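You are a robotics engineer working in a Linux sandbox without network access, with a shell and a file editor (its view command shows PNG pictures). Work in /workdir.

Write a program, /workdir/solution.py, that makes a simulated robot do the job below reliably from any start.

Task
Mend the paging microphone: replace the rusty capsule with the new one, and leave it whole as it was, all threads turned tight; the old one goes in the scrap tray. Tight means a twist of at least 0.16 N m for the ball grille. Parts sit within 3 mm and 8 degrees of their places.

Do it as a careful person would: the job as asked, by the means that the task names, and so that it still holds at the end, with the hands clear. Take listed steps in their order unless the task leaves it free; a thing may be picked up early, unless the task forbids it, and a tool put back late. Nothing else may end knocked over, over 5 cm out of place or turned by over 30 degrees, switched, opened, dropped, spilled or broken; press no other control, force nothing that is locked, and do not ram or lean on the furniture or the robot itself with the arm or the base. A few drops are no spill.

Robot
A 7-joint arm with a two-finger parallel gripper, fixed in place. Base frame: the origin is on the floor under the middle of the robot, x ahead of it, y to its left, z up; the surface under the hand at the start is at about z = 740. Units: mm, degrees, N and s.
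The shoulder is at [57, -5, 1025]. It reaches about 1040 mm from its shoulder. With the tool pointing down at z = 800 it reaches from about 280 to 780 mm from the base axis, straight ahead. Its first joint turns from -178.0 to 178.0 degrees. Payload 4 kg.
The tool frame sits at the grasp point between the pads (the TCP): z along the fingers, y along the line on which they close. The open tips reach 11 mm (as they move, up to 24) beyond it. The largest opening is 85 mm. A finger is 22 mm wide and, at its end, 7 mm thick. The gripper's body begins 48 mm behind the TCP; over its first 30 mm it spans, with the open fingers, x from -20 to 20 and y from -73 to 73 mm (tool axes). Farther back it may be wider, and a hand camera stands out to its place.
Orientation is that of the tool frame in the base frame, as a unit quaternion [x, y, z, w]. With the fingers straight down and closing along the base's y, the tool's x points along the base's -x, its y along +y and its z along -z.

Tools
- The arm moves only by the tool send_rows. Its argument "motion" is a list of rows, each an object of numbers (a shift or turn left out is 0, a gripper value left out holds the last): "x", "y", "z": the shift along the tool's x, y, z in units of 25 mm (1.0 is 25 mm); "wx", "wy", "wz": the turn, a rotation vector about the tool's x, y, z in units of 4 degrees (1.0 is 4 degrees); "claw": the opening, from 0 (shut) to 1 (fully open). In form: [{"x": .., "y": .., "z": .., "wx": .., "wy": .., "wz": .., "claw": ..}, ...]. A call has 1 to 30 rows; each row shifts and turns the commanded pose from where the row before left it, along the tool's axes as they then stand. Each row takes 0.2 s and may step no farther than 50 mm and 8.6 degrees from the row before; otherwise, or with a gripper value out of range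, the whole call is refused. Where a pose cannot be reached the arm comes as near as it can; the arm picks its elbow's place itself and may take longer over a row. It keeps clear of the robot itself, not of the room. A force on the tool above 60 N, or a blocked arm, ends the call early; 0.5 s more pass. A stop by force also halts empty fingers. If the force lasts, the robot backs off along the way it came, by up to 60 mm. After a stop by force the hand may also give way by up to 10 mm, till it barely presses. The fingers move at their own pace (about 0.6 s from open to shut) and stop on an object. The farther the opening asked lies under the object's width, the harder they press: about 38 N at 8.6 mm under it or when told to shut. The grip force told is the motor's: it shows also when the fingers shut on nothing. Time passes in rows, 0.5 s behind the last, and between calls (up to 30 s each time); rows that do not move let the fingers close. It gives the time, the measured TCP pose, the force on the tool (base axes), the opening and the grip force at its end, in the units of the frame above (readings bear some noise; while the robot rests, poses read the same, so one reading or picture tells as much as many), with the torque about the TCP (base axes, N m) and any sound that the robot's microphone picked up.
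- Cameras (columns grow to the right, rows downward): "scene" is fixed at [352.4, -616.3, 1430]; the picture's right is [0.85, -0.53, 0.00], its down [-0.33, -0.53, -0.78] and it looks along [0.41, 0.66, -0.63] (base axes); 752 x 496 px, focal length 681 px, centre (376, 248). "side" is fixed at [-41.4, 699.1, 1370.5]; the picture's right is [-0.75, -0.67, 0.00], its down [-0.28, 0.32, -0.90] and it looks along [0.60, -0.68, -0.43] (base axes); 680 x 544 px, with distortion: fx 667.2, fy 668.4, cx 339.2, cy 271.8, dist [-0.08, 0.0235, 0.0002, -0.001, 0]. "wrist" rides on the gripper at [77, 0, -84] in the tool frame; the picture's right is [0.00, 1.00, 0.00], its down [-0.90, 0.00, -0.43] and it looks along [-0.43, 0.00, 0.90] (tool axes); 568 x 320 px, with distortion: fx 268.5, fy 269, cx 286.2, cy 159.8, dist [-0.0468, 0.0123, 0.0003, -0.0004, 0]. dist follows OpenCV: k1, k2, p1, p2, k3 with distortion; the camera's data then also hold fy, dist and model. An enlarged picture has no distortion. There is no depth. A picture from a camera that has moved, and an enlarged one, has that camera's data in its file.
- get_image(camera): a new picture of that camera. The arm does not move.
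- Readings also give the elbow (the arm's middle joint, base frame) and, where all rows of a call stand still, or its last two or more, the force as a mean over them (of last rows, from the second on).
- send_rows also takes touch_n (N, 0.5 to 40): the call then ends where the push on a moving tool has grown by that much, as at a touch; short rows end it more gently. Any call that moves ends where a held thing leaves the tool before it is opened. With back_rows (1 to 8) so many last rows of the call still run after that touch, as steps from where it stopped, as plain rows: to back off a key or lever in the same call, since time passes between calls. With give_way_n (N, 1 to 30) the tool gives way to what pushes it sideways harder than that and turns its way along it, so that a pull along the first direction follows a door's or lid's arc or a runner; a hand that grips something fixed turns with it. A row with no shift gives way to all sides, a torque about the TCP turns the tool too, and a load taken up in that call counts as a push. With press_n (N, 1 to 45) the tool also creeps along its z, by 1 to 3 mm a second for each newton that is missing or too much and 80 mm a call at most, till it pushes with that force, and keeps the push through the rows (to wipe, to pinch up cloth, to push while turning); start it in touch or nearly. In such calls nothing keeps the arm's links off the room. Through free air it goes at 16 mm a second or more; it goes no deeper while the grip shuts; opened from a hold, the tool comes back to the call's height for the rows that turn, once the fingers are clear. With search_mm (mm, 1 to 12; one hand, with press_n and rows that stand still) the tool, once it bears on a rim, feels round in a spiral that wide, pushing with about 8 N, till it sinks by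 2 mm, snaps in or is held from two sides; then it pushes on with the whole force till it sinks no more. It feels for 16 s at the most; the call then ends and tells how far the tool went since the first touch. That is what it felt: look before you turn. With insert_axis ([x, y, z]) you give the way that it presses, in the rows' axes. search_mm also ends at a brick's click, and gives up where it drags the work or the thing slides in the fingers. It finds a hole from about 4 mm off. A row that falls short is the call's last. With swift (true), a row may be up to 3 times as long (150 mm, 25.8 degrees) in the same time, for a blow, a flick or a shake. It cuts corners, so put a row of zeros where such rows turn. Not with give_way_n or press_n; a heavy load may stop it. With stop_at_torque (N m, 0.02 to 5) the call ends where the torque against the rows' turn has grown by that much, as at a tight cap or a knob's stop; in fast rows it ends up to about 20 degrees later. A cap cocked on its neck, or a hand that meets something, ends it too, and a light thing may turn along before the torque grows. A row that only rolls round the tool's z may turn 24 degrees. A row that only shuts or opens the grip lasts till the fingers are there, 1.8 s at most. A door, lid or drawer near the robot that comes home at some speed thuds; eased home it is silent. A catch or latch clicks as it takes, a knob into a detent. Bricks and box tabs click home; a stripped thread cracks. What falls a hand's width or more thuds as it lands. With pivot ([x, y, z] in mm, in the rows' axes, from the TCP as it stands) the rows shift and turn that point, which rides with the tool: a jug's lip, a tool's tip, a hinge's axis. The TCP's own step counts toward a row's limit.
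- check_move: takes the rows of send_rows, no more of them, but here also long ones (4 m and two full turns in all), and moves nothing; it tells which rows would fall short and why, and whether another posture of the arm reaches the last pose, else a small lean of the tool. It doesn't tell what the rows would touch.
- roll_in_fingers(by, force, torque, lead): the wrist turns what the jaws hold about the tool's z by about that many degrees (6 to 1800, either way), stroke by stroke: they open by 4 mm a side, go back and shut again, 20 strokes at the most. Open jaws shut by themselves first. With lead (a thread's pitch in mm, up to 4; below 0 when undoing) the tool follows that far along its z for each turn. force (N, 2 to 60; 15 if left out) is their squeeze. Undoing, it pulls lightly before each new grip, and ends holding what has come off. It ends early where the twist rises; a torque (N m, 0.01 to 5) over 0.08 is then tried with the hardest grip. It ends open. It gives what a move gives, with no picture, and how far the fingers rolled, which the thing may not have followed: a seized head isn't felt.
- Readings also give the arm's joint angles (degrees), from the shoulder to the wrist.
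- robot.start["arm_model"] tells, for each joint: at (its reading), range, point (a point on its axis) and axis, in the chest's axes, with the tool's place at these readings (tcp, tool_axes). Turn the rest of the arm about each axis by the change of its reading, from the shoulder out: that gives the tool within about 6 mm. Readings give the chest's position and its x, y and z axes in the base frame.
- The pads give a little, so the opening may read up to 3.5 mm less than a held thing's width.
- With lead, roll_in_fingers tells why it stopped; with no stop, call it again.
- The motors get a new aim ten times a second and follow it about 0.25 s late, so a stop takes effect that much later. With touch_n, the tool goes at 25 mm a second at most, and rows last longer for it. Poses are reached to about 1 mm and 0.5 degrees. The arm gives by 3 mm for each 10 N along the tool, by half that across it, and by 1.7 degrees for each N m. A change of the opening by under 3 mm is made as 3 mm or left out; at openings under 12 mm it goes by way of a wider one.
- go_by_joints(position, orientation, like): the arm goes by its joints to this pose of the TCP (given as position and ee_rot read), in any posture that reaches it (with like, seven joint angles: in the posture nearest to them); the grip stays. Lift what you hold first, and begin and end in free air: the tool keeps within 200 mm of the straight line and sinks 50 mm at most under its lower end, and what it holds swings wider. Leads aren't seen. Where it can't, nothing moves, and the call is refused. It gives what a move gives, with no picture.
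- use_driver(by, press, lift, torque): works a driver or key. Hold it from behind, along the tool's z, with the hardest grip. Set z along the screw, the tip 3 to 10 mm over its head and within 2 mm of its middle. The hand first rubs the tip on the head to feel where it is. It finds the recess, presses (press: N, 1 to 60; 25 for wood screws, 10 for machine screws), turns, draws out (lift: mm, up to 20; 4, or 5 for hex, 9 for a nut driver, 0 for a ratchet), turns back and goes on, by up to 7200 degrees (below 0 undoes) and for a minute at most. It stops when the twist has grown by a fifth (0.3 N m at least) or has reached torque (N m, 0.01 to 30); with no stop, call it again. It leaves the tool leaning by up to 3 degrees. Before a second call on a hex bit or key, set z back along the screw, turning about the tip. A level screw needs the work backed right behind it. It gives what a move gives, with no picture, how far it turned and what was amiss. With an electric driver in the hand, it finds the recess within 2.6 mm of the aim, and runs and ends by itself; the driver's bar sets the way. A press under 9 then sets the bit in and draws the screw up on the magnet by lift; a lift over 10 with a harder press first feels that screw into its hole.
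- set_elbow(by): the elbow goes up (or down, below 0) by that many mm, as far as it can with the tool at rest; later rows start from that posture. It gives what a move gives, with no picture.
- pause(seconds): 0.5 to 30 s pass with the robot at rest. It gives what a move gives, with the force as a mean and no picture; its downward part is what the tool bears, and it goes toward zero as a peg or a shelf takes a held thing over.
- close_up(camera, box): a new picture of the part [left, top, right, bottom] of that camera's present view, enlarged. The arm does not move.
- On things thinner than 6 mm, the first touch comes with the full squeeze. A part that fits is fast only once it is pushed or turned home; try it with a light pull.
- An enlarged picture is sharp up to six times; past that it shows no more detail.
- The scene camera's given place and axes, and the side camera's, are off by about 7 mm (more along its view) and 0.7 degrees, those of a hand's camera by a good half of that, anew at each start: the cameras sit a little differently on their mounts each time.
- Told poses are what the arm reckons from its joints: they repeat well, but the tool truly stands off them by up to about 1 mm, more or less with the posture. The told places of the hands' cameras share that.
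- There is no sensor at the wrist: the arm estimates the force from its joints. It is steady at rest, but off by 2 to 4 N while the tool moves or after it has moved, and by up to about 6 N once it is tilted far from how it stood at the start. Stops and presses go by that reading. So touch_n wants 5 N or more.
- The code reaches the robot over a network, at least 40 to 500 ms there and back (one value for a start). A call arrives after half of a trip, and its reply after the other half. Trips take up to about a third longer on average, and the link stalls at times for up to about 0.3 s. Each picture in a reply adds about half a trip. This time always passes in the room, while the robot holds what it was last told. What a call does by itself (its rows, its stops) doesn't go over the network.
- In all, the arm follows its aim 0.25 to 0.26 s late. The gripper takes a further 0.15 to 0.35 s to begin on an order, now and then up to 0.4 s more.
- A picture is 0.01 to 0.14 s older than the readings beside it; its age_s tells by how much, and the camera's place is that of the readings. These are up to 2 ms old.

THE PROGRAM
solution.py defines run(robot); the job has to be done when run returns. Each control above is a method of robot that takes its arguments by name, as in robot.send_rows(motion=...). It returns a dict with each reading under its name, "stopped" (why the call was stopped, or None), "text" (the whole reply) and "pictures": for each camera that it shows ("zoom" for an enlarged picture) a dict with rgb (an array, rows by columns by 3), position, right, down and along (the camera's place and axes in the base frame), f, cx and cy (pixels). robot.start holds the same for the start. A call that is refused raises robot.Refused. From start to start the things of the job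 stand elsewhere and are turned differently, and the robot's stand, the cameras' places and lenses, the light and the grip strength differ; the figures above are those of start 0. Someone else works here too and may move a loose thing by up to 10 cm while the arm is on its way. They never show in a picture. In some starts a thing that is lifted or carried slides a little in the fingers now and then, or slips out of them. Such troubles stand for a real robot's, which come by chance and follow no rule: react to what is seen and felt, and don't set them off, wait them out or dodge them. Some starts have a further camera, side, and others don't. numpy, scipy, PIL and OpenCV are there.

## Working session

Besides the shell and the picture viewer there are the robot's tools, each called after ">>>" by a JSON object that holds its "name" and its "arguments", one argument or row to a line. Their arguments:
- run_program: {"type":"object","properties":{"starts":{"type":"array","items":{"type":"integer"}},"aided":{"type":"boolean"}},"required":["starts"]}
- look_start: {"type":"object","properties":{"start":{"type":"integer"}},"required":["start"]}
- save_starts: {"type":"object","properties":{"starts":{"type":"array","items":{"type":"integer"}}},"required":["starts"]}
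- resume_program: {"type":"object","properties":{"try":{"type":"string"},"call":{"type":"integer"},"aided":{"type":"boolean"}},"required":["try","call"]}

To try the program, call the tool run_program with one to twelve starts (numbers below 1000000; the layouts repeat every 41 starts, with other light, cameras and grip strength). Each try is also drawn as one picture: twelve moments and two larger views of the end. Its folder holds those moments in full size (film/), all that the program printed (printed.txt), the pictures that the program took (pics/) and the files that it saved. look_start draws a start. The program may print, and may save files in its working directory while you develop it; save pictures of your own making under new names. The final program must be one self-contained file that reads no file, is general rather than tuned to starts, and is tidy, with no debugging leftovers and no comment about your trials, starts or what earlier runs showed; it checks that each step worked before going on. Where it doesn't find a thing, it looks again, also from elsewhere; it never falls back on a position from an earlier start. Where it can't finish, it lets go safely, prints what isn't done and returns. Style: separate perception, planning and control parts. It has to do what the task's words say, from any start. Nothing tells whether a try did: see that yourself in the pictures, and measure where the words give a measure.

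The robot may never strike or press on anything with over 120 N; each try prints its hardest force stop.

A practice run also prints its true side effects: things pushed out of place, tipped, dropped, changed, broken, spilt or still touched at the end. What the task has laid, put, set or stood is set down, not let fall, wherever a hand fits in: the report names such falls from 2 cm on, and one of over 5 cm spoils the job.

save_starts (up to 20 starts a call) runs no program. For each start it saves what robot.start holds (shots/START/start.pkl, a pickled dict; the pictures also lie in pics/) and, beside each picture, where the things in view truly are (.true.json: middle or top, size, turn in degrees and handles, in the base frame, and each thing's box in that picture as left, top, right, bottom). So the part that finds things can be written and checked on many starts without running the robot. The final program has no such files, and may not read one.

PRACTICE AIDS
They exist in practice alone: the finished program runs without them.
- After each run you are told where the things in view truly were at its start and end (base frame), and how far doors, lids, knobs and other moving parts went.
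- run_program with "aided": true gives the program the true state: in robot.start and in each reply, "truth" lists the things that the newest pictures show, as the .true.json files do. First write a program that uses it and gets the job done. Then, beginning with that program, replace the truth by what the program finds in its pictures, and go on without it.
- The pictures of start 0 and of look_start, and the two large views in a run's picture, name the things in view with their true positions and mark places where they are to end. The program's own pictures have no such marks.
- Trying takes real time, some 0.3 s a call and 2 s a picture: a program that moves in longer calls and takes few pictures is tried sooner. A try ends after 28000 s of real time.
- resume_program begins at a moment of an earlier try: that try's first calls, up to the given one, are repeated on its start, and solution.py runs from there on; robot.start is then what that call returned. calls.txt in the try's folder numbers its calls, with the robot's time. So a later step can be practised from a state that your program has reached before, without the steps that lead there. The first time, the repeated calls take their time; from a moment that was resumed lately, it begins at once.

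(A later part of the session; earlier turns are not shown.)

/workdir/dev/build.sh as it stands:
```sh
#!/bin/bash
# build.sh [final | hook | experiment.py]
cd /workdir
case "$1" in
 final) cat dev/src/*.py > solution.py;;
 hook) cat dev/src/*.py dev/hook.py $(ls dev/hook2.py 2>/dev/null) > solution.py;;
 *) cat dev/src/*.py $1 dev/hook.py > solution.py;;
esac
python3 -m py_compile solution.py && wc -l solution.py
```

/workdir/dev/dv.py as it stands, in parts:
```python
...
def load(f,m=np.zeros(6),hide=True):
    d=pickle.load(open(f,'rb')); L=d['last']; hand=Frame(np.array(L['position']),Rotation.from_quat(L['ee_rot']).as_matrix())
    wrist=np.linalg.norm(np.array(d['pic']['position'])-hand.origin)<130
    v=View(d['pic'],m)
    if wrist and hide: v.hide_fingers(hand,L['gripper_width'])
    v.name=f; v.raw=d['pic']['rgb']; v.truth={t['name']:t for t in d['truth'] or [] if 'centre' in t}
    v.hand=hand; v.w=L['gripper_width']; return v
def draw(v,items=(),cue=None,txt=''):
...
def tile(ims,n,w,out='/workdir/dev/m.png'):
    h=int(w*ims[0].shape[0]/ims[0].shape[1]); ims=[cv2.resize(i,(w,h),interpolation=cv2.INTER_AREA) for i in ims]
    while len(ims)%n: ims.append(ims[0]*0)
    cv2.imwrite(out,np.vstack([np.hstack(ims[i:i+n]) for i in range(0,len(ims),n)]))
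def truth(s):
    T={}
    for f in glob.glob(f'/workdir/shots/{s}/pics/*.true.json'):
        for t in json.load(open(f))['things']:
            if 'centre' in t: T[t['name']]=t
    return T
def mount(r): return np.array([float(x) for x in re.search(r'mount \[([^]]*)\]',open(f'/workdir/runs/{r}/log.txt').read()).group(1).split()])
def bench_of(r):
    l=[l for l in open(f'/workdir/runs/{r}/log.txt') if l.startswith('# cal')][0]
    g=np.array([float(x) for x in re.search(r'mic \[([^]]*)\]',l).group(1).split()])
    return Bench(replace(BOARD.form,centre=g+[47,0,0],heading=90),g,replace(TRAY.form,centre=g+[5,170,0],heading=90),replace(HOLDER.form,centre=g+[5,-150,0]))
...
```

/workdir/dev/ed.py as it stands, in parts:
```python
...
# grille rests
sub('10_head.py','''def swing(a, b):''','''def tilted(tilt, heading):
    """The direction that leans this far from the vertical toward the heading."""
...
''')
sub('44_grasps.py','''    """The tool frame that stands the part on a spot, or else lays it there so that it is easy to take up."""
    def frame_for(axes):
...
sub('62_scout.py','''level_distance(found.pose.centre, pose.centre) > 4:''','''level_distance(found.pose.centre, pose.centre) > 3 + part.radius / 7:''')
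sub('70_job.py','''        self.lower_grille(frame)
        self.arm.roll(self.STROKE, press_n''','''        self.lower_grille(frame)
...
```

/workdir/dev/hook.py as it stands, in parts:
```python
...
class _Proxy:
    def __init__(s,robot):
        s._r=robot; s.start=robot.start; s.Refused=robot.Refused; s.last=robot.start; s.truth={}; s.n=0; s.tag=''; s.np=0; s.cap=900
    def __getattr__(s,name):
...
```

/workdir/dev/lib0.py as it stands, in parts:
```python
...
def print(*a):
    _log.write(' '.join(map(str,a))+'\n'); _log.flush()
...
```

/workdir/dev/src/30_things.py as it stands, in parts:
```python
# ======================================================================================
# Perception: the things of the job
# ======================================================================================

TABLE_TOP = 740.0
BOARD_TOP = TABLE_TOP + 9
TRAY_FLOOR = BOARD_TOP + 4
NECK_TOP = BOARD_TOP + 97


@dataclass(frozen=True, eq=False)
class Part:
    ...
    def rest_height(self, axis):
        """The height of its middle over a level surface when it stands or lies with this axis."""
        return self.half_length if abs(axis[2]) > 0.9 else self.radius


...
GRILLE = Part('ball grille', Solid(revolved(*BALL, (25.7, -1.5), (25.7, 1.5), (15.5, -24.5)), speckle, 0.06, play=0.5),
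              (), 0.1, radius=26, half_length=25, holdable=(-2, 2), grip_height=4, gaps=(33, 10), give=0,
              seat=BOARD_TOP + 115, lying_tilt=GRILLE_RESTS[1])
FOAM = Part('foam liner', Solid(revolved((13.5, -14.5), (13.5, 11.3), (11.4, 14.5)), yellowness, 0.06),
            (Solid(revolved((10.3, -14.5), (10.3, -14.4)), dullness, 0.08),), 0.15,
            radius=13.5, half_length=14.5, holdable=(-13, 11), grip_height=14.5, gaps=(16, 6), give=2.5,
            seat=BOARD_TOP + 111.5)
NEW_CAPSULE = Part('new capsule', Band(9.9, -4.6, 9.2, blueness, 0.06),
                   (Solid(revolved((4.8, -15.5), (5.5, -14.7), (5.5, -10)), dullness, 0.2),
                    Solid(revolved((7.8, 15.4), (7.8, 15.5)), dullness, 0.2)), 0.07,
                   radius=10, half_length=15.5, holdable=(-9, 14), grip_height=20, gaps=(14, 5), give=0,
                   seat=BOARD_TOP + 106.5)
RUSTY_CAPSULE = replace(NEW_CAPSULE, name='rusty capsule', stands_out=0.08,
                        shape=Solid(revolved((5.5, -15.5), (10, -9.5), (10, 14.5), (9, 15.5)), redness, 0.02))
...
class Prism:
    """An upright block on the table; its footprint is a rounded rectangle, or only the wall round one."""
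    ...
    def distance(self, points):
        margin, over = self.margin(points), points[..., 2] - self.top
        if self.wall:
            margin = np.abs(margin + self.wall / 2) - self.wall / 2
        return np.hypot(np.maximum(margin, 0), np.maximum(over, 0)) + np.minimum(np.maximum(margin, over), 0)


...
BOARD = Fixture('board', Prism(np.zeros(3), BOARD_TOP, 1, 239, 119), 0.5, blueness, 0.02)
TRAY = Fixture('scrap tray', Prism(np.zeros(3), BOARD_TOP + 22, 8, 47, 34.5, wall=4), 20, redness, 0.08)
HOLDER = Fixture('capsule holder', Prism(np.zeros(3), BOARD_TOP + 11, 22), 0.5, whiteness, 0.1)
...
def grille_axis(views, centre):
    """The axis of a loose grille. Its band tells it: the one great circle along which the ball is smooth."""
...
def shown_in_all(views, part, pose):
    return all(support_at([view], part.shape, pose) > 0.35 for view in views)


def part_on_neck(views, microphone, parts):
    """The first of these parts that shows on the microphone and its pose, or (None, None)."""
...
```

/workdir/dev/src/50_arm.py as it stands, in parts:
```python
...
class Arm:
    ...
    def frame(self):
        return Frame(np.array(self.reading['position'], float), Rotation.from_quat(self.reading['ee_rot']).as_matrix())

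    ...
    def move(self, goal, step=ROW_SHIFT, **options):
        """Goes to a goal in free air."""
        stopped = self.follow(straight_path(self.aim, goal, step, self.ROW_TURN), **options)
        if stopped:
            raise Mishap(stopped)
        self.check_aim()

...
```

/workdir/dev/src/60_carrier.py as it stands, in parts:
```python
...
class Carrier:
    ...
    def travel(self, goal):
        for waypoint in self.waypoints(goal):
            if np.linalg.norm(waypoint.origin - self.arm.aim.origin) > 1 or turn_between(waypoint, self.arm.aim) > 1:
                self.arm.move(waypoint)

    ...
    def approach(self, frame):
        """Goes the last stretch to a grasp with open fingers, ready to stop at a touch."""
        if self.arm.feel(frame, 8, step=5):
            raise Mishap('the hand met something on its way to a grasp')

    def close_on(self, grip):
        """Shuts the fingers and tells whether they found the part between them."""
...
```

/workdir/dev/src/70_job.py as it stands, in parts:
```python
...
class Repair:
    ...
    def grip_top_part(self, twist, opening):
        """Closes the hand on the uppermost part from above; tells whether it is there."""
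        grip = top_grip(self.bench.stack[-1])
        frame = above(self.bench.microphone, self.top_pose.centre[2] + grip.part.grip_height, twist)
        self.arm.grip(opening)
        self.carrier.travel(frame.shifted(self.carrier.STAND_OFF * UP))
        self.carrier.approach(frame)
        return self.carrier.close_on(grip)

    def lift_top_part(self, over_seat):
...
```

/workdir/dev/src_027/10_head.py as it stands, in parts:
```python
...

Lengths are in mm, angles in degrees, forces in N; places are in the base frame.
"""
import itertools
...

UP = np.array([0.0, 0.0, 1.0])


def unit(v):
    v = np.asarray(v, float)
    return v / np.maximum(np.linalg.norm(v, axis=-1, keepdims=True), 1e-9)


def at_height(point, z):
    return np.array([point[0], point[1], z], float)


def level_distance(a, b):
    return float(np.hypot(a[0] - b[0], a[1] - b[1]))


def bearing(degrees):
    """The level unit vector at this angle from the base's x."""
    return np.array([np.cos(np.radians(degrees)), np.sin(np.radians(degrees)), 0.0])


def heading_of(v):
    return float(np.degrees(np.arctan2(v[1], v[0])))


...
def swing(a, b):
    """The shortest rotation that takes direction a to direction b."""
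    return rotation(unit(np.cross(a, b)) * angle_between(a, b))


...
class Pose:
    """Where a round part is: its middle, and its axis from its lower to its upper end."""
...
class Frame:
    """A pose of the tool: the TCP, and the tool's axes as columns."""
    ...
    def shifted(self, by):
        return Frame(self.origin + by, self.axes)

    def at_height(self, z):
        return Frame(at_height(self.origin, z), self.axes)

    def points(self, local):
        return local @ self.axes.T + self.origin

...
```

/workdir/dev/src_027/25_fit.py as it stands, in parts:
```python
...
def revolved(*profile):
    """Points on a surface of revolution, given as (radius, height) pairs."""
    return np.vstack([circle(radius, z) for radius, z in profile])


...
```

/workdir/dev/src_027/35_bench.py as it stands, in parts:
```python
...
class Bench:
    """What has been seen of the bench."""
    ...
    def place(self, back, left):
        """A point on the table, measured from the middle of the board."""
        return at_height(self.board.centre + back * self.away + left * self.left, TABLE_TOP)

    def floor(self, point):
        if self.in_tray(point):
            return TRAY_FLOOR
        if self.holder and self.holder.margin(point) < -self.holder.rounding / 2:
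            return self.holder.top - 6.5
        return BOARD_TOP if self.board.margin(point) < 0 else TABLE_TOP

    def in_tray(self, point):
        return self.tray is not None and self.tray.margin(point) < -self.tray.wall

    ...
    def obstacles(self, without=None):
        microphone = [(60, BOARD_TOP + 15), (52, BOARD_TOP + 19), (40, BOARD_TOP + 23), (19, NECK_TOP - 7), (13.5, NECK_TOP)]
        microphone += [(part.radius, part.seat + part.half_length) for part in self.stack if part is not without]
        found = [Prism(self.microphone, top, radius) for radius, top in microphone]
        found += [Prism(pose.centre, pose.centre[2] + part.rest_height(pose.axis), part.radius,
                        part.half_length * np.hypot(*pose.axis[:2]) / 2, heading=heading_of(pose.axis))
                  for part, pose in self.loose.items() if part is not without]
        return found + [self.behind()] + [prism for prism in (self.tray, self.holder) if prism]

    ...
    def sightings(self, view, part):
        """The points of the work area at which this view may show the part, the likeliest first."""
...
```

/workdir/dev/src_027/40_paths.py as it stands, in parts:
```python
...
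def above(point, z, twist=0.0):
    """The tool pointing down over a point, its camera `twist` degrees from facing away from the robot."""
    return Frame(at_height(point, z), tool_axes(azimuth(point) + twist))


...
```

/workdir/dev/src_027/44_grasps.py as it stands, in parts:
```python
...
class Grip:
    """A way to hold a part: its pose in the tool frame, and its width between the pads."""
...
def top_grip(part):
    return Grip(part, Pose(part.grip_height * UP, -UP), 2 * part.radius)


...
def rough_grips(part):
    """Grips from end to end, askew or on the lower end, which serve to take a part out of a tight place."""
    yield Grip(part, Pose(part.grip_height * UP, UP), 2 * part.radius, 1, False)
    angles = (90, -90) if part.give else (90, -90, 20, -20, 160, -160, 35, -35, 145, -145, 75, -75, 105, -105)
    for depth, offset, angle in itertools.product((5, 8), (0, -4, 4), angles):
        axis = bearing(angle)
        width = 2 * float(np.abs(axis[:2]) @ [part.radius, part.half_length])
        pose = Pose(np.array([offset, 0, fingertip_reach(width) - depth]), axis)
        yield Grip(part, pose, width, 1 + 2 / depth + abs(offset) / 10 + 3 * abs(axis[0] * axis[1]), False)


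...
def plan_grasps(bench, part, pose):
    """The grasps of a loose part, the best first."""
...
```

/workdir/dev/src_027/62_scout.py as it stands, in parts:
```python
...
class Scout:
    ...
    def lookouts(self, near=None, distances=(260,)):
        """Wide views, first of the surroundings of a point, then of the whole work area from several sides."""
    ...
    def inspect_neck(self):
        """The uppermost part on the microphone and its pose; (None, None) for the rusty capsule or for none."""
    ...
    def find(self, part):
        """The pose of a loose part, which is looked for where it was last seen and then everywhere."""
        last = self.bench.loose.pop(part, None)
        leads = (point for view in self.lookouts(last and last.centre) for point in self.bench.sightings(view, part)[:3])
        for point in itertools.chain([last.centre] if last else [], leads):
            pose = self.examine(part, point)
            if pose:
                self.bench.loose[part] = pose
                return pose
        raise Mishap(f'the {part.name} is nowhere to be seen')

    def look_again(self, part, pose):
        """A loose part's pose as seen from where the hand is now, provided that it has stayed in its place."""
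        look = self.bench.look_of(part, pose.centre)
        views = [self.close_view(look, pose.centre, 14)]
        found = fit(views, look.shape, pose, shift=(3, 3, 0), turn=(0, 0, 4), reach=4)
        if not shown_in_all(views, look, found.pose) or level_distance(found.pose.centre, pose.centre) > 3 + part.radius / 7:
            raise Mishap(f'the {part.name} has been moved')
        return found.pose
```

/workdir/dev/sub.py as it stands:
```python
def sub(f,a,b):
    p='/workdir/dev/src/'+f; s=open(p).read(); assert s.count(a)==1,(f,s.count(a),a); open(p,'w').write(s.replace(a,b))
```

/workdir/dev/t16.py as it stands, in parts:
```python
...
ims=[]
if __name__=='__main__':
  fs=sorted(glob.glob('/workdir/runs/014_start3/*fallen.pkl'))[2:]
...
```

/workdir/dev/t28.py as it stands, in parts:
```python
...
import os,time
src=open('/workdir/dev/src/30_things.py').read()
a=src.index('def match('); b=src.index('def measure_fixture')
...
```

```bash
cd /workdir && sed -e 's/ q \[[^]]*\]//' runs/029_start151/log.txt | grep -v "pic\|check_move" | awk '/^## STEP take_off/{n++} n==2' | cut -c1-200 | head -50
```

```text
## STEP take_off ['rusty capsule', 'foam liner', 'ball grille'] [] t 136.7
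  [72] n1 claw85.0  t 139.2 p [684.4, -70.6, 939.8] tw55 le0 F [-2.22, -2.44, 2.16] Tz 0.09 w 84.7 0.2 
  [73] n28  t 145.5 p [683.7, -70.2, 933.3] tw-150 le0 F [0.4, -2.1, 4.7] Tz 0.14 w 84.7 0.0 
  [74] n1  t 146.3 p [684.1, -69.2, 917.9] tw-150 le0 F [-0.5, -0.7, 2.2] Tz 0.2 w 84.7 0.1 
  [75] n9 {'touch_n': 8} t 148.8 p [684.2, -69.6, 872.3] tw-150 le0 F [-1.8, -2.3, 2.9] Tz 0.09 w 84.7 0.2 
  [76] n1 claw0.0  t 150.8 p [682.7, -66.4, 873.0] tw-150 le1 F [-2.24, 1.09, 2.33] Tz 0.06 w 49.7 34.3  heard: pop
  [77] n1  t 151.7 p [682.4, -66.2, 873.0] tw-150 le0 F [-0.5, -0.4, 2.5] Tz 0.08 w 49.2 34.4 
  [78] n4 {'touch_n': 6} t 153.2 p [682.5, -66.3, 880.2] tw-150 le0 F [-1.3, -0.5, -0.4] Tz 0.07 w 49.2 33.5 
  [79] n9  t 155.8 p [682.8, -65.8, 945.2] tw-151 le0 F [-0.6, -0.8, 0.3] Tz -0.12 w 49.2 33.6 
# foamcheck False [686. -69. 927.]
  [81] n13  t 159.6 p [683.9, -69.7, 938.1] tw-60 le0 F [-2.2, -1.3, 2.3] Tz -0.07 w 49.2 33.9 
# mic [684.  -70.1 749. ] [685. -70. 797.] -90.0
# inhand ball grille [0. 0. 4.] [-0. -0. -1.] slide [-10.4  -0.3   0.1] tilt 0 25
  [84] n22 {'touch_n': 6} t 163.9 p [683.9, -70.8, 900.9] tw-60 le0 F [0.3, -1.2, 1.6] Tz 0.15 w 48.7 32.1 ST 15: touch; the commanded pose now lies on
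  [85] n10 {'touch_n': 9} t 166.1 p [683.5, -71.4, 888.7] tw-60 le0 F [-3.8, -3.9, 4.4] Tz 0.08 w 48.7 32.3 ST 8: touch; the commanded pose now lies on 
  [86] n6 {'touch_n': 9} t 167.6 p [683.6, -71.3, 888.6] tw-60 le0 F [-2.5, -3.7, 3.6] Tz 0.09 w 48.7 32.4 ST 4: touch; the commanded pose now lies on 
# lower 15.5
  [87] n3 {'press_n': 6, 'insert_axis': [0.0, -0.0, 1.0], 'search_mm': 4} t 173.3 p [680.5, -73.2, 883.5] tw-59 le1 F [-2.45, -1.88, 6.74] Tz 0.17 w 48.7 31.2 ST 3: it sank and bears again, or is held
  [88] n1 claw66.0  t 174.6 p [680.5, -73.2, 883.4] tw-59 le1 F [-0.89, 0.28, 2.95] Tz 0.17 w 66.5 0.0 
  [89] n1  t 175.4 p [680.5, -73.1, 883.5] tw-60 le1 F [-2.3, -0.7, 1.5] Tz 0.15 w 66.5 0.1 
  [90] n1  t 176.3 p [684.1, -70.3, 872.9] tw-60 le0 F [-0.7, -0.7, 4.3] Tz -0.02 w 66.5 0.0 
  [91] n1 claw0.0  t 178.3 p [683.9, -70.1, 872.6] tw-60 le0 F [0.2, -1.78, 2.93] Tz 0.0 w 48.7 35.0 
  [92] n1  t 179.2 p [683.8, -70.1, 872.6] tw-60 le0 F [1.1, -1.9, 2.6] Tz 0.0 w 48.7 34.7 
  [93] n9  t 181.7 p [684.5, -69.8, 945.1] tw-60 le0 F [-1.8, -1.7, 1.5] Tz -0.08 w 48.7 34.7 
# foamcheck False [688. -61. 940.]
  [95] n17  t 186.2 p [684.2, -69.7, 938.7] tw60 le0 F [0.7, -2.8, 0.6] Tz -0.04 w 48.7 34.4 
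# mic [684.  -70.4 749. ] [685. -70. 797.] -90.0
# inhand ball grille [0. 0. 4.] [-0. -0. -1.] slide [-11.8  -0.3 -10.3] tilt 0 30
  [98] n22 {'touch_n': 6} t 192.0 p [685.1, -70.3, 876.6] tw60 le0 F [-0.1, -1.8, 3.1] Tz 0.08 w 48.7 34.7 ST 22: touch; the commanded pose now lies on
  [99] n2 {'touch_n': 9} t 193.1 p [684.9, -70.8, 876.1] tw60 le0 F [-0.4, -3.2, 5.7] Tz 0.09 w 48.7 34.5 
# lower 3.0
  [100] n1 claw66.0  t 195.0 p [684.7, -70.9, 876.1] tw60 le0 F [-0.97, -2.42, 2.74] Tz 0.13 w 66.5 0.1 
  [101] n1  t 195.9 p [683.2, -69.2, 870.7] tw60 le0 F [-1.0, -1.8, 2.5] Tz 0.11 w 66.5 0.1 
  [102] n1 claw0.0  t 197.7 p [683.9, -69.7, 870.5] tw60 le0 F [0.79, -3.03, 2.74] Tz -0.04 w 49.2 34.6 
  [103] n1  t 198.6 p [683.8, -69.7, 870.5] tw60 le0 F [1.6, -3.5, 3.1] Tz -0.04 w 49.2 34.6 
  [104] n10  t 201.2 p [684.1, -69.7, 943.6] tw60 le0 F [-2.2, -2.0, -0.3] Tz -0.01 w 49.2 34.8 
# foamcheck False [674. -72. 943.]
  [106] n9  t 204.1 p [684.4, -70.1, 937.7] tw0 le0 F [-0.1, -0.9, 0.7] Tz 0.07 w 49.2 34.0 
# mic [683.9 -70.1 749. ] [685. -70. 797.] -90.0
# inhand ball grille [0. 0. 4.] [-0. -0. -1.] slide [-14.6  -0.5 -15.3] tilt 0 34
  [109] n22 {'touch_n': 6} t 209.7 p [684.2, -70.7, 872.5] tw0 le0 F [-0.8, -0.6, 4.7] Tz 0.05 w 49.2 34.3 
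# lower -0.6
  [110] n1 claw66.0  t 211.0 p [683.6, -70.6, 872.3] tw0 le0 F [-0.18, -2.28, 2.65] Tz 0.04 w 66.5 0.0 
  [111] n1  t 211.9 p [683.6, -70.6, 872.2] tw0 le0 F [-0.4, -2.5, 1.9] Tz 0.04 w 66.5 0.1 
  [112] n1 claw0.0  t 213.3 p [684.5, -70.2, 872.9] tw-0 le0 F [-1.42, -2.21, 3.33] Tz -0.08 w 19.9 34.7  heard: thud
!! MISHAP in take_off the fingers did not close on the ball grille
  [113] n1 claw31.9  t 214.6 p [684.3, -70.3, 871.8] tw-0 le0 F [-1.59, -0.51, 3.06] Tz -0.07 w 31.7 0.0  heard: thud, thud
  [114] n2  t 215.7 p [684.2, -69.9, 917.2] tw-0 le0 F [-0.7, -2.1, 1.0] Tz 0.23 w 31.7 0.0 
  [115] n1  t 216.6 p [684.1, -70.7, 933.2] tw-0 le0 F [0.3, -1.8, 0.1] Tz 0.01 w 31.7 0.0 
  [116] n8  t 218.9 p [684.7, -70.3, 939.2] tw55 le0 F [-2.5, -1.5, 2.7] Tz 0.02 w 31.7 0.1 
```

```bash
cd /workdir && cat dev/dv.py; cat dev/t27.py; nproc
```

```text
import glob,pickle,json,sys
_src=''.join(open(f).read() for f in sorted(glob.glob('/workdir/dev/src/*.py')))
exec(compile(_src,'solution','exec'),globals())
np.set_printoptions(precision=2,suppress=True,linewidth=200)
def load(f,m=np.zeros(6),hide=True):
    d=pickle.load(open(f,'rb')); L=d['last']; hand=Frame(np.array(L['position']),Rotation.from_quat(L['ee_rot']).as_matrix())
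    wrist=np.linalg.norm(np.array(d['pic']['position'])-hand.origin)<130
    v=View(d['pic'],m)
    if wrist and hide: v.hide_fingers(hand,L['gripper_width'])
    v.name=f; v.raw=d['pic']['rgb']; v.truth={t['name']:t for t in d['truth'] or [] if 'centre' in t}
    v.hand=hand; v.w=L['gripper_width']; return v
def draw(v,items=(),cue=None,txt=''):
    im=(255*(v.raw[:,:,::-1]/255)**0.7).astype(np.uint8).copy()
    if cue is not None: im=cv2.cvtColor(cv2.normalize(cue,None,0,255,cv2.NORM_MINMAX).astype(np.uint8),cv2.COLOR_GRAY2BGR)
    cv2.drawContours(im,cv2.findContours(1-v.open,cv2.RETR_LIST,cv2.CHAIN_APPROX_SIMPLE)[0],-1,(255,0,255),1)
    for shape,pose in items:
        F=pose if isinstance(pose,Frame) else pose.frame; P,N=shape.outline((v.origin-F.origin)@F.axes)
        for u in np.clip(v.project(F.points(P)),-1e4,1e4): cv2.circle(im,tuple((u*8).astype(int)),8,(0,255,255),-1,cv2.LINE_AA,3)
        for u in find_edges(v,shape,F,1.2).pixels: cv2.circle(im,tuple((u*8).astype(int)),8,(0,0,255),-1,cv2.LINE_AA,3)
    cv2.putText(im,txt,(4,18),0,0.6,(0,255,255),2)
    return im
def tile(ims,n,w,out='/workdir/dev/m.png'):
    h=int(w*ims[0].shape[0]/ims[0].shape[1]); ims=[cv2.resize(i,(w,h),interpolation=cv2.INTER_AREA) for i in ims]
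    while len(ims)%n: ims.append(ims[0]*0)
    cv2.imwrite(out,np.vstack([np.hstack(ims[i:i+n]) for i in range(0,len(ims),n)]))
def truth(s):
    T={}
    for f in glob.glob(f'/workdir/shots/{s}/pics/*.true.json'):
        for t in json.load(open(f))['things']:
            if 'centre' in t: T[t['name']]=t
    return T
def mount(r): return np.array([float(x) for x in re.search(r'mount \[([^]]*)\]',open(f'/workdir/runs/{r}/log.txt').read()).group(1).split()])
def bench_of(r):
    l=[l for l in open(f'/workdir/runs/{r}/log.txt') if l.startswith('# cal')][0]
    g=np.array([float(x) for x in re.search(r'mic \[([^]]*)\]',l).group(1).split()])
    return Bench(replace(BOARD.form,centre=g+[47,0,0],heading=90),g,replace(TRAY.form,centre=g+[5,170,0],heading=90),replace(HOLDER.form,centre=g+[5,-150,0]))
def examines(r):
    """(part, point, files) of each examine in a run's log"""
    fs=[]
    for l in open(f'/workdir/runs/{r}/log.txt'):
        m=re.match(r'  \[(\d+)\] pic',l)
        if m: fs+=glob.glob(f'/workdir/runs/{r}/p{int(m.group(1)):03d}examine.pkl')
        m=re.match(r'# examine (\w+ \w+) \[([^]]*)\]',l)
        if m:
            part={p.name:p for p in (GRILLE,FOAM,NEW_CAPSULE,RUSTY_CAPSULE)}[m.group(1)]
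            yield part,np.array([float(x) for x in m.group(2).split()]),fs; fs=[]
exec(open('/workdir/dev/dv.py').read())
import os,time
for r in ('027_start128','019_start46'):
    d='/workdir/runs/'+r; B=bench_of(r)
    V=[load(f,mount(r)) for f in sorted(glob.glob(d+'/p*calibrate.pkl'))[:6]]
    h=measure_fixture(V,HOLDER,B.board.centre,260); print(r,h and h.centre-B.holder.centre)
B=bench_of('027_start106'); B.stack=[]
for part in (NEW_CAPSULE,FOAM,RUSTY_CAPSULE):
  pose=Pose(np.array([619.6,-450.2,749+part.half_length]),-UP)
  for k in range(4):
    G=plan_grasps(B,part,pose)
    if not G: print('none'); break
    q=G[0]; print(part.name,len(G),q.grip.pose.axis,lean_of(q.frame),q.cost)
    if plan_mounting(B,q.grip): break
    fr=next(f for f in (plan_setting_down(B,q.grip,s) for s in parking_spots(B,part)) if f); pose=fr.to_base(q.grip.pose)
2
```

```bash
cd /workdir && cat > dev/t29.py <<'E'
exec(open('/workdir/dev/dv.py').read())
import time
from multiprocessing import Pool
def case(seed):
    rng=np.random.default_rng(seed)
    g=np.array([rng.choice([535,585,635,685,735]),rng.choice([-270,-220,-170,-120,-70]),749.])
    B=Bench(replace(BOARD.form,centre=g+[47,0,0],heading=90),g,replace(TRAY.form,centre=g+[5,170,22],heading=90),replace(HOLDER.form,centre=g+[5,-150,11]))
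    part=[NEW_CAPSULE,NEW_CAPSULE,RUSTY_CAPSULE,FOAM][seed%4]
    B.stack=[NEW_CAPSULE] if part is FOAM else []
    kind=rng.choice(['up','down','lie','lie','lie'])
    ax={'up':UP,'down':-UP}.get(kind,bearing(rng.uniform(0,360)))
    pts=revolved((part.radius,-part.half_length+ (5 if part is not FOAM else 0)),(part.radius,0),(part.radius,part.half_length))
    while True:
        p=g+[rng.uniform(-110,110),rng.uniform(-220,230),0]
        fl=B.floor(p); pose=Pose(at_height(p,fl+part.rest_height(ax)),ax)
        P=pose.frame.points(pts); ob=B.obstacles()+([B.board] if fl==TABLE_TOP else [])
        c=[o.distance(P).min() for o in ob]
        if 0<min(c)<3: break
    o=ob[int(np.argmin(c))]
    what='board' if o is B.board else ('tray-in' if B.in_tray(p) else 'tray') if o is B.tray else 'holder' if o is B.holder else 'mic'
    G=plan_grasps(B,part,pose)
    return seed,part.name,str(kind),what,len(G),np.round(pose.centre-g).tolist(),round(heading_of(ax)),g[:2].tolist()
if __name__=='__main__':
    t=time.time()
    with Pool(2) as P: R=P.map(case,range(int(sys.argv[1])))
    C=Counter((r[2]!='lie',r[3]) for r in R); F=Counter((r[2]!='lie',r[3]) for r in R if not r[4])
    print({k:f'{F[k]}/{C[k]}' for k in sorted(C)},time.time()-t)
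    for r in R:
        if not r[4]: print(r)
E
timeout 570 python3 dev/t29.py 120
```

```text
{(False, 'board'): '0/21', (False, 'holder'): '0/15', (False, 'mic'): '0/11', (False, 'tray'): '0/17', (False, 'tray-in'): '3/13', (True, 'board'): '0/10', (True, 'holder'): '0/6', (True, 'mic'): '2/9', (True, 'tray'): '2/14', (True, 'tray-in'): '3/4'} 361.0284321308136
(1, 'new capsule', 'lie', 'tray-in', 0, [-17.0, 152.0, 14.0], 52, [635.0, -170.0])
(20, 'new capsule', 'down', 'tray-in', 0, [25.0, 131.0, 20.0], -180, [735.0, -220.0])
(39, 'foam liner', 'down', 'mic', 0, [74.0, -7.0, 14.0], -180, [735.0, -170.0])
(46, 'rusty capsule', 'down', 'tray-in', 0, [-22.0, 205.0, 20.0], -180, [635.0, -70.0])
(74, 'rusty capsule', 'down', 'tray', 0, [-49.0, 150.0, 16.0], -180, [535.0, -70.0])
(84, 'new capsule', 'up', 'tray-in', 0, [-23.0, 179.0, 20.0], 0, [685.0, -120.0])
(94, 'rusty capsule', 'lie', 'tray-in', 0, [-10.0, 139.0, 14.0], -100, [535.0, -220.0])
(100, 'new capsule', 'up', 'tray', 0, [58.0, 176.0, 16.0], 0, [685.0, -70.0])
(105, 'new capsule', 'lie', 'tray-in', 0, [23.0, 141.0, 14.0], 35, [585.0, -120.0])
(117, 'new capsule', 'down', 'mic', 0, [60.0, -37.0, 16.0], -180, [535.0, -70.0])
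```

```bash
cd /workdir/dev && python3 - <<'E'
from sub import sub
sub('44_grasps.py','''    """Grips from end to end, askew or on the lower end, which serve to take a part out of a tight place."""
    yield Grip(part, Pose(part.grip_height * UP, UP), 2 * part.radius, 1, False)
''','''    """Grips on either end, from end to end or askew, which serve to take a part out of a tight place."""
    for end, offset, higher in itertools.product((-1, 1), (0, -6, 6), (0, 7)):
        pose = Pose(np.array([offset, 0, part.grip_height + higher]), end * UP)
        yield Grip(part, pose, 2 * part.radius, 1 + (abs(offset) + higher) / 6)
''')
E
cd .. && cat > dev/t30.py <<'E'
import sys; sys.path.insert(0,'/workdir/dev')
from t29 import *
for s in (20,39,46,74,84,100,117):
    t=time.time(); print(case(s),round(time.time()-t,1))
E
python3 dev/t30.py
```

```text
(20, 'new capsule', 'down', 'tray-in', 8, [25.0, 131.0, 20.0], -180, [735.0, -220.0]) 7.2
(39, 'foam liner', 'down', 'mic', 0, [74.0, -7.0, 14.0], -180, [735.0, -170.0]) 5.9
(46, 'rusty capsule', 'down', 'tray-in', 0, [-22.0, 205.0, 20.0], -180, [635.0, -70.0]) 8.3
(74, 'rusty capsule', 'down', 'tray', 12, [-49.0, 150.0, 16.0], -180, [535.0, -70.0]) 9.2
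(84, 'new capsule', 'up', 'tray-in', 10, [-23.0, 179.0, 20.0], 0, [685.0, -120.0]) 11.8
(100, 'new capsule', 'up', 'tray', 10, [58.0, 176.0, 16.0], 0, [685.0, -70.0]) 10.6
(117, 'new capsule', 'down', 'mic', 12, [60.0, -37.0, 16.0], -180, [535.0, -70.0]) 7.5
```

```bash
cd /workdir && grep -n "^# neck" runs/029_start151/log.txt | head -3; ls runs/029_start151/*inspect_neck.pkl | head -4; cat > dev/t31.py <<'E'
exec(open('/workdir/dev/dv.py').read())
r='029_start151'; fs=sorted(glob.glob(f'/workdir/runs/{r}/p*inspect_neck.pkl'))[2:4]+sorted(glob.glob(f'/workdir/runs/{r}/p*sees_foam*.pkl'))[:2]
V=[load(f,mount(r)) for f in fs]; B=bench_of(r)
p,pose=part_on_neck(V[:2],B.microphone,(GRILLE,FOAM)); print(pose, V[0].truth['ball grille'], grille_axis(V[:2],pose.centre))
tile([draw(v,[(GRILLE.shape,pose)] if i<2 else []) for i,v in enumerate(V)],4,400)
E
python3 dev/t31.py
```

```text
27:# neck ball grille [684.4 -70.2 864.7] tilt0 h0 err[-0.6 -0.2  1.7] ttilt0
81:# neck ball grille [687.6 -62.2 869.1] tilt0 h0 err[-0.4 -1.2  1.1] ttilt22
148:# neck None None
runs/029_start151/p020inspect_neck.pkl
runs/029_start151/p023inspect_neck.pkl
runs/029_start151/p068inspect_neck.pkl
runs/029_start151/p071inspect_neck.pkl
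Pose(centre=array([687.67, -62.15, 869.2 ]), axis=array([0., 0., 1.])) {'name': 'ball grille', 'centre': [688.0, -61.0, 868.0], 'size': [52.0, 52.0, 48.0], 'yaw': 32.0, 'tilt': 22, 'foot_top_z': [832.0, 904.0]} [0. 0. 1.]
```

View /workdir/dev/m.png

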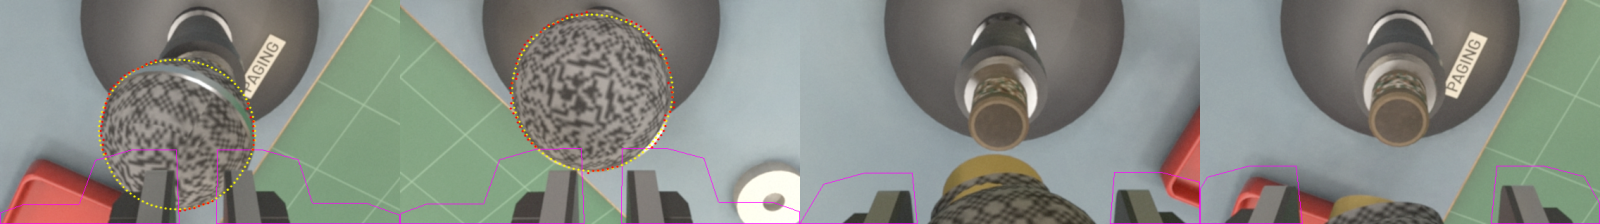

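```bash
cd /workdir/dev && python3 - <<'E'
from sub import sub
sub('70_job.py','''        """Closes the hand on the uppermost part from above; tells whether it is there."""
        grip = top_grip(self.bench.stack[-1])
        frame = above(self.bench.microphone, self.top_pose.centre[2] + grip.part.grip_height, twist)
        self.arm.grip(opening)
        self.carrier.travel(frame.shifted(self.carrier.STAND_OFF * UP))
        self.carrier.approach(frame)
        return self.carrier.close_on(grip)
''','''        """Closes the hand on the uppermost part, and rights it if it sits cocked; tells whether it is there."""
        grip, neck = top_grip(self.bench.stack[-1]), at_height(self.bench.microphone, NECK_TOP)
        frame = upright = above(neck, self.top_pose.centre[2] + grip.part.grip_height, twist)
        is_cocked = level_distance(self.top_pose.centre, neck) > 4.5
        if is_cocked:
            axis = unit(self.top_pose.centre - neck)
            frame = Frame(self.top_pose.centre + grip.part.grip_height * axis, swing(UP, axis) @ upright.axes)
        self.arm.grip(opening)
        self.carrier.travel(frame.shifted(self.carrier.STAND_OFF * UP))
        self.carrier.approach(frame)
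        is_held = self.carrier.close_on(grip)
        if is_held and is_cocked:
            self.arm.move(upright, step=1.5)
        return is_held
''')
E
cd ..; sed -n 60,73p runs/029_start151/calls.txt | cut -c1-150; sed -n 26,27p runs/029_start151/log.txt | cut -c1-200; grep "^# cal" runs/029_start151/log.txt; cat dev/e15.py
```

```text
60 123.4 s send_rows
61 124.7 s send_rows
62 124.8 s get_image
63 126.8 s send_rows
64 128.1 s send_rows
65 129.2 s send_rows
66 132.5 s send_rows
67 132.7 s close_up
68 133.0 s close_up
69 136.7 s send_rows
70 136.9 s close_up
71 137.2 s close_up
72 139.2 s send_rows
73 145.5 s send_rows
  [23] pic wrist [227, 98, 340, 211]
# neck ball grille [684.4 -70.2 864.7] tilt0 h0 err[-0.6 -0.2  1.7] ttilt0
# cal mount [ 1.1   2.6  -4.66 -0.46  0.25  0.12] mic [684. -70. 749.] board [731.7 -69.4 749. ] tray [689.3 101.5 771. ] holder [ 689.1 -220.2  760. ] cap [ 744.7 -297.9  759. ]
def run(robot):
    robot.cap=2000
    a,e,B,R=setup(robot,[-1.43,3.28,-6.35,0.09,0.09,0.07],[584.4,-170.3],[RUSTY_CAPSULE,FOAM,GRILLE])
    e.wide(); log('#',tr('ball grille'),tr('paging microphone'))
    for i in range(12):
        a.roll(-23); e.wide(); log('#',tr('ball grille'),tr('paging microphone'))
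```

```bash
cd /workdir && dev/build.sh hook && sed -i 's/s.cap=900/s.cap=260/' solution.py
```

```text
1972 solution.py
```

>>> {"name": "resume_program", "arguments": {
  "try": "029_start151",
  "call": 65,
  "aided": true
}}

```text
start 151: the program ran to its end; ended at 261 s after 84 calls; force stops 0; side effects: paging dead is still touched; picture: runs/030_start151/film.png
truly, at the start (base frame, mm): new capsule middle [744.0, -293.0, 759.0], turned -81.0 degrees; ball grille middle [685.0, -70.0, 863.0], turned -90.0 degrees; scrap tray top [690.0, 100.0, 753.0], turned -90.0 degrees
truly, at the end (base frame, mm): foam liner middle [548.0, -189.0, 754.0], turned -101.0 degrees; new capsule middle [743.0, -294.0, 759.0], turned -161.0 degrees; ball grille middle [546.0, 51.0, 764.0], turned -156.0 degrees; rusty capsule middle [689.0, 100.0, 800.0], turned -74.0 degrees; scrap tray top [690.0, 100.0, 753.0], turned -90.0 degrees; scrap tray middle [690.0, 100.0, 760.0], turned -90.0 degrees; paging microphone middle [685.0, -70.0, 797.0], turned -90.0 degrees; microphone board middle [730.0, -70.0, 744.0], turned -90.0 degrees; capsule holder middle [690.0, -220.0, 754.0], turned -90.0 degrees; microphone leaflet middle [984.0, -78.0, 873.0], turned -94.0 degrees; red t-shirt middle [938.0, 418.0, 790.0], its own corners (two of the hem, then the upper outer ends) [[1061.0, 422.0, 746.0], [924.0, 408.0, 745.0], [1052.0, 478.0, 745.0], [1007.0, 361.0, 745.0]], the middle of its top edge [802.0, 451.0, 748.0], 11% lying open; laundry tub middle [935.0, 423.0, 780.0], turned -90.0 degrees
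CUT OFF
```

```bash
cd /workdir && sed -e 's/ q \[[^]]*\]//' runs/030_start151/log.txt | grep -v "pic\|check_move" | awk '/^# neck/{n++} n==1' | cut -c1-200 | head -30
```

```text
# neck ball grille [687.6 -62.2 868.7] tilt0 h0 err[-0.4 -1.2  0.7] ttilt22
## STEP take_off ['rusty capsule', 'foam liner', 'ball grille'] [] t 164.7
  [23] n1 claw85.0  t 167.1 p [683.6, -70.1, 939.2] tw55 le0 F [-2.23, -0.77, 0.76] Tz 0.11 w 85.2 0.0 
  [24] n28  t 173.4 p [688.9, -60.6, 932.9] tw-151 le21 F [-1.0, -1.9, 2.8] Tz 0.11 w 85.2 0.1 
  [25] n1  t 174.3 p [688.2, -60.4, 918.0] tw-151 le21 F [-0.2, -1.6, 2.2] Tz 0.07 w 85.2 0.0 
  [26] n10 {'touch_n': 8} t 176.9 p [688.5, -61.0, 871.5] tw-151 le21 F [-0.1, -3.0, 3.8] Tz 0.22 w 85.2 0.2 
  [27] n1 claw0.0  t 178.9 p [688.8, -61.0, 872.2] tw-151 le21 F [0.97, -2.6, 2.93] Tz 0.06 w 50.4 35.0 
  [28] n7  t 181.1 p [684.5, -69.9, 874.5] tw-150 le0 F [-0.6, 0.9, 4.9] Tz 0.14 w 49.9 33.5 
  [29] n1  t 182.0 p [684.6, -69.9, 874.5] tw-150 le0 F [-0.5, 0.8, 4.5] Tz 0.14 w 49.9 33.7 
  [30] n4 {'touch_n': 6} t 183.5 p [684.3, -70.3, 879.9] tw-150 le0 F [-0.8, -1.3, -0.5] Tz 0.1 w 49.9 33.8 
  [31] n9  t 186.0 p [685.0, -70.4, 944.7] tw-150 le0 F [0.3, 0.8, -0.1] Tz 0.01 w 49.9 33.2 
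# foamcheck True [685. -70. 860.]
  [34] n5  t 188.2 p [683.8, 34.8, 924.3] tw-150 le0 F [-1.3, -1.9, 1.4] Tz 0.06 w 49.9 33.8 
  [35] n4  t 189.7 p [683.9, 34.8, 844.5] tw-150 le0 F [-0.7, -0.7, 2.4] Tz 0.05 w 49.9 33.3 
  [36] n21  t 194.6 p [546.9, 51.3, 840.4] tw4 le0 F [-0.8, -3.4, 1.8] Tz 0.14 w 49.9 33.2 
  [37] n2  t 195.7 p [546.2, 51.1, 800.2] tw4 le0 F [-2.4, -2.2, 3.3] Tz 0.02 w 49.9 33.3 
# inhand ball grille [0. 0. 4.] [-0. -0. -1.] slide [-0.2  0.1  0.2] tilt 0 2
  [39] n13 {'touch_n': 6} t 199.4 p [545.6, 51.2, 768.8] tw4 le0 F [-2.4, 1.1, 2.3] Tz 0.01 w 49.9 32.9 ST 13: touch; the commanded pose now lies on
# lower -0.2
  [40] n1 claw61.9  t 200.6 p [545.7, 51.3, 768.7] tw4 le0 F [-2.1, 1.27, 1.67] Tz 0.01 w 61.9 0.0 
  [41] n2  t 201.7 p [546.2, 51.4, 814.2] tw4 le0 F [-0.3, -1.3, 1.9] Tz 0.15 w 61.9 0.0 
  [42] n5  t 203.4 p [546.0, 51.4, 917.7] tw4 le0 F [-2.0, -3.4, 1.5] Tz 0.08 w 61.9 0.0 
  [43] n8  t 205.7 p [683.5, -69.7, 938.4] tw55 le0 F [0.5, -0.4, 2.0] Tz 0.15 w 61.9 0.0 
# mic [683.5 -70.1 749. ] [685. -70. 797.] -90.0
  [46] n15  t 210.1 p [683.6, -70.0, 938.8] tw-55 le0 F [0.0, -1.3, 0.5] Tz 0.06 w 61.9 0.1 
# mic [683.7 -69.9 749. ] [685. -70. 797.] -90.0
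```

```bash
cd /workdir && dev/build.sh final && awk 'length>120{print FILENAME":"FNR": "length}' dev/src/*.py; python3 -m pyflakes solution.py 2>&1 | head; python3 - <<'E'
import ast,re,collections
s=open('/workdir/solution.py').read(); t=ast.parse(s)
names=set()
for n in ast.walk(t):
    if isinstance(n,(ast.FunctionDef,ast.ClassDef)): names.add(n.name)
    if isinstance(n,ast.Name) and isinstance(n.ctx,ast.Store): names.add(n.id)
    if isinstance(n,ast.Attribute) and isinstance(n.ctx,ast.Store): names.add(n.attr)
    if isinstance(n,ast.arg): names.add(n.arg)
    if isinstance(n,ast.alias): names.add(n.name.split('.')[0])
loads=collections.Counter()
for n in ast.walk(t):
    if isinstance(n,ast.Name) and isinstance(n.ctx,ast.Load): loads[n.id]+=1
    if isinstance(n,ast.Attribute) and isinstance(n.ctx,ast.Load): loads[n.attr]+=1
print([n for n in sorted(names) if not loads[n]])
for f in ast.walk(t):
    if isinstance(f,ast.FunctionDef):
        used={n.id for n in ast.walk(f) if isinstance(n,ast.Name) and isinstance(n.ctx,ast.Load)}
        st={n.id for n in ast.walk(f) if isinstance(n,ast.Name) and isinstance(n.ctx,ast.Store)}|{a.arg for a in f.args.args}
        u=st-used-{'_','self'}
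        if u: print(f.name,u)
E
grep -n -i "trial\|start [0-9]\|debug\|TODO\|truth" solution.py
```

```text
1885 solution.py
dev/src/35_bench.py:53: 125
dev/src/62_scout.py:130: 121
dev/src/62_scout.py:143: 125
python3.13: No module named pyflakes
['_', '__init__', 'numpy']
```

```bash
cd /workdir/dev && python3 - <<'E'
from sub import sub
sub('35_bench.py','''        microphone = [(60, BOARD_TOP + 15), (52, BOARD_TOP + 19), (40, BOARD_TOP + 23), (19, NECK_TOP - 7), (13.5, NECK_TOP)]
        microphone += [(part.radius, part.seat + part.half_length) for part in self.stack if part is not without]
        found = [Prism(self.microphone, top, radius) for radius, top in microphone]
''','''        mounted = [(part.radius, part.seat + part.half_length) for part in self.stack if part is not without]
        found = [Prism(self.microphone, top, radius) for radius, top in (*STAND_PROFILE, *mounted)]
''')
sub('30_things.py','''NECK_TOP = BOARD_TOP + 97
''','''NECK_TOP = BOARD_TOP + 97
STAND_PROFILE = ((60, BOARD_TOP + 15), (52, BOARD_TOP + 19), (40, BOARD_TOP + 23),      # (radius, top) of the
                 (19, NECK_TOP - 7), (13.5, NECK_TOP))                                  # bare microphone's tiers
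''')
sub('62_scout.py','''        leads = (point for view in self.lookouts(last and last.centre) for point in self.bench.sightings(view, part)[:3])
''','''        views = self.lookouts(last and last.centre)
        leads = (point for view in views for point in self.bench.sightings(view, part)[:3])
''')
sub('62_scout.py','''        if not shown_in_all(views, look, found.pose) or level_distance(found.pose.centre, pose.centre) > 3 + part.radius / 7:
''','''        shift = level_distance(found.pose.centre, pose.centre)
        if not shown_in_all(views, look, found.pose) or shift > 3 + part.radius / 7:
''')
sub('10_head.py','''Lengths are in mm, angles in degrees, forces in N; places are in the base frame.
''','''Perception fits the outlines of the parts to pictures of the wrist camera and keeps a record of the bench.
Planning picks grasps, paths and places from that record. Control looks at the microphone, does the step
that is due, and looks again, so that a step which has gone wrong is made good before the next one begins.

Lengths are in mm, angles in degrees, forces in N; places are in the base frame.
''')
sub('10_head.py','''UP = np.array([0.0, 0.0, 1.0])
''','''# ======================================================================================
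# Geometry
# ======================================================================================

UP = np.array([0.0, 0.0, 1.0])
''')
E
cd .. && dev/build.sh final && awk 'length>120{print FILENAME":"FNR": "length}' solution.py; cp -r dev/src dev/src_031; md5sum solution.py
```

```text
1896 solution.py
a53c9e4446e951b870cada19edc9bbbd  solution.py
```

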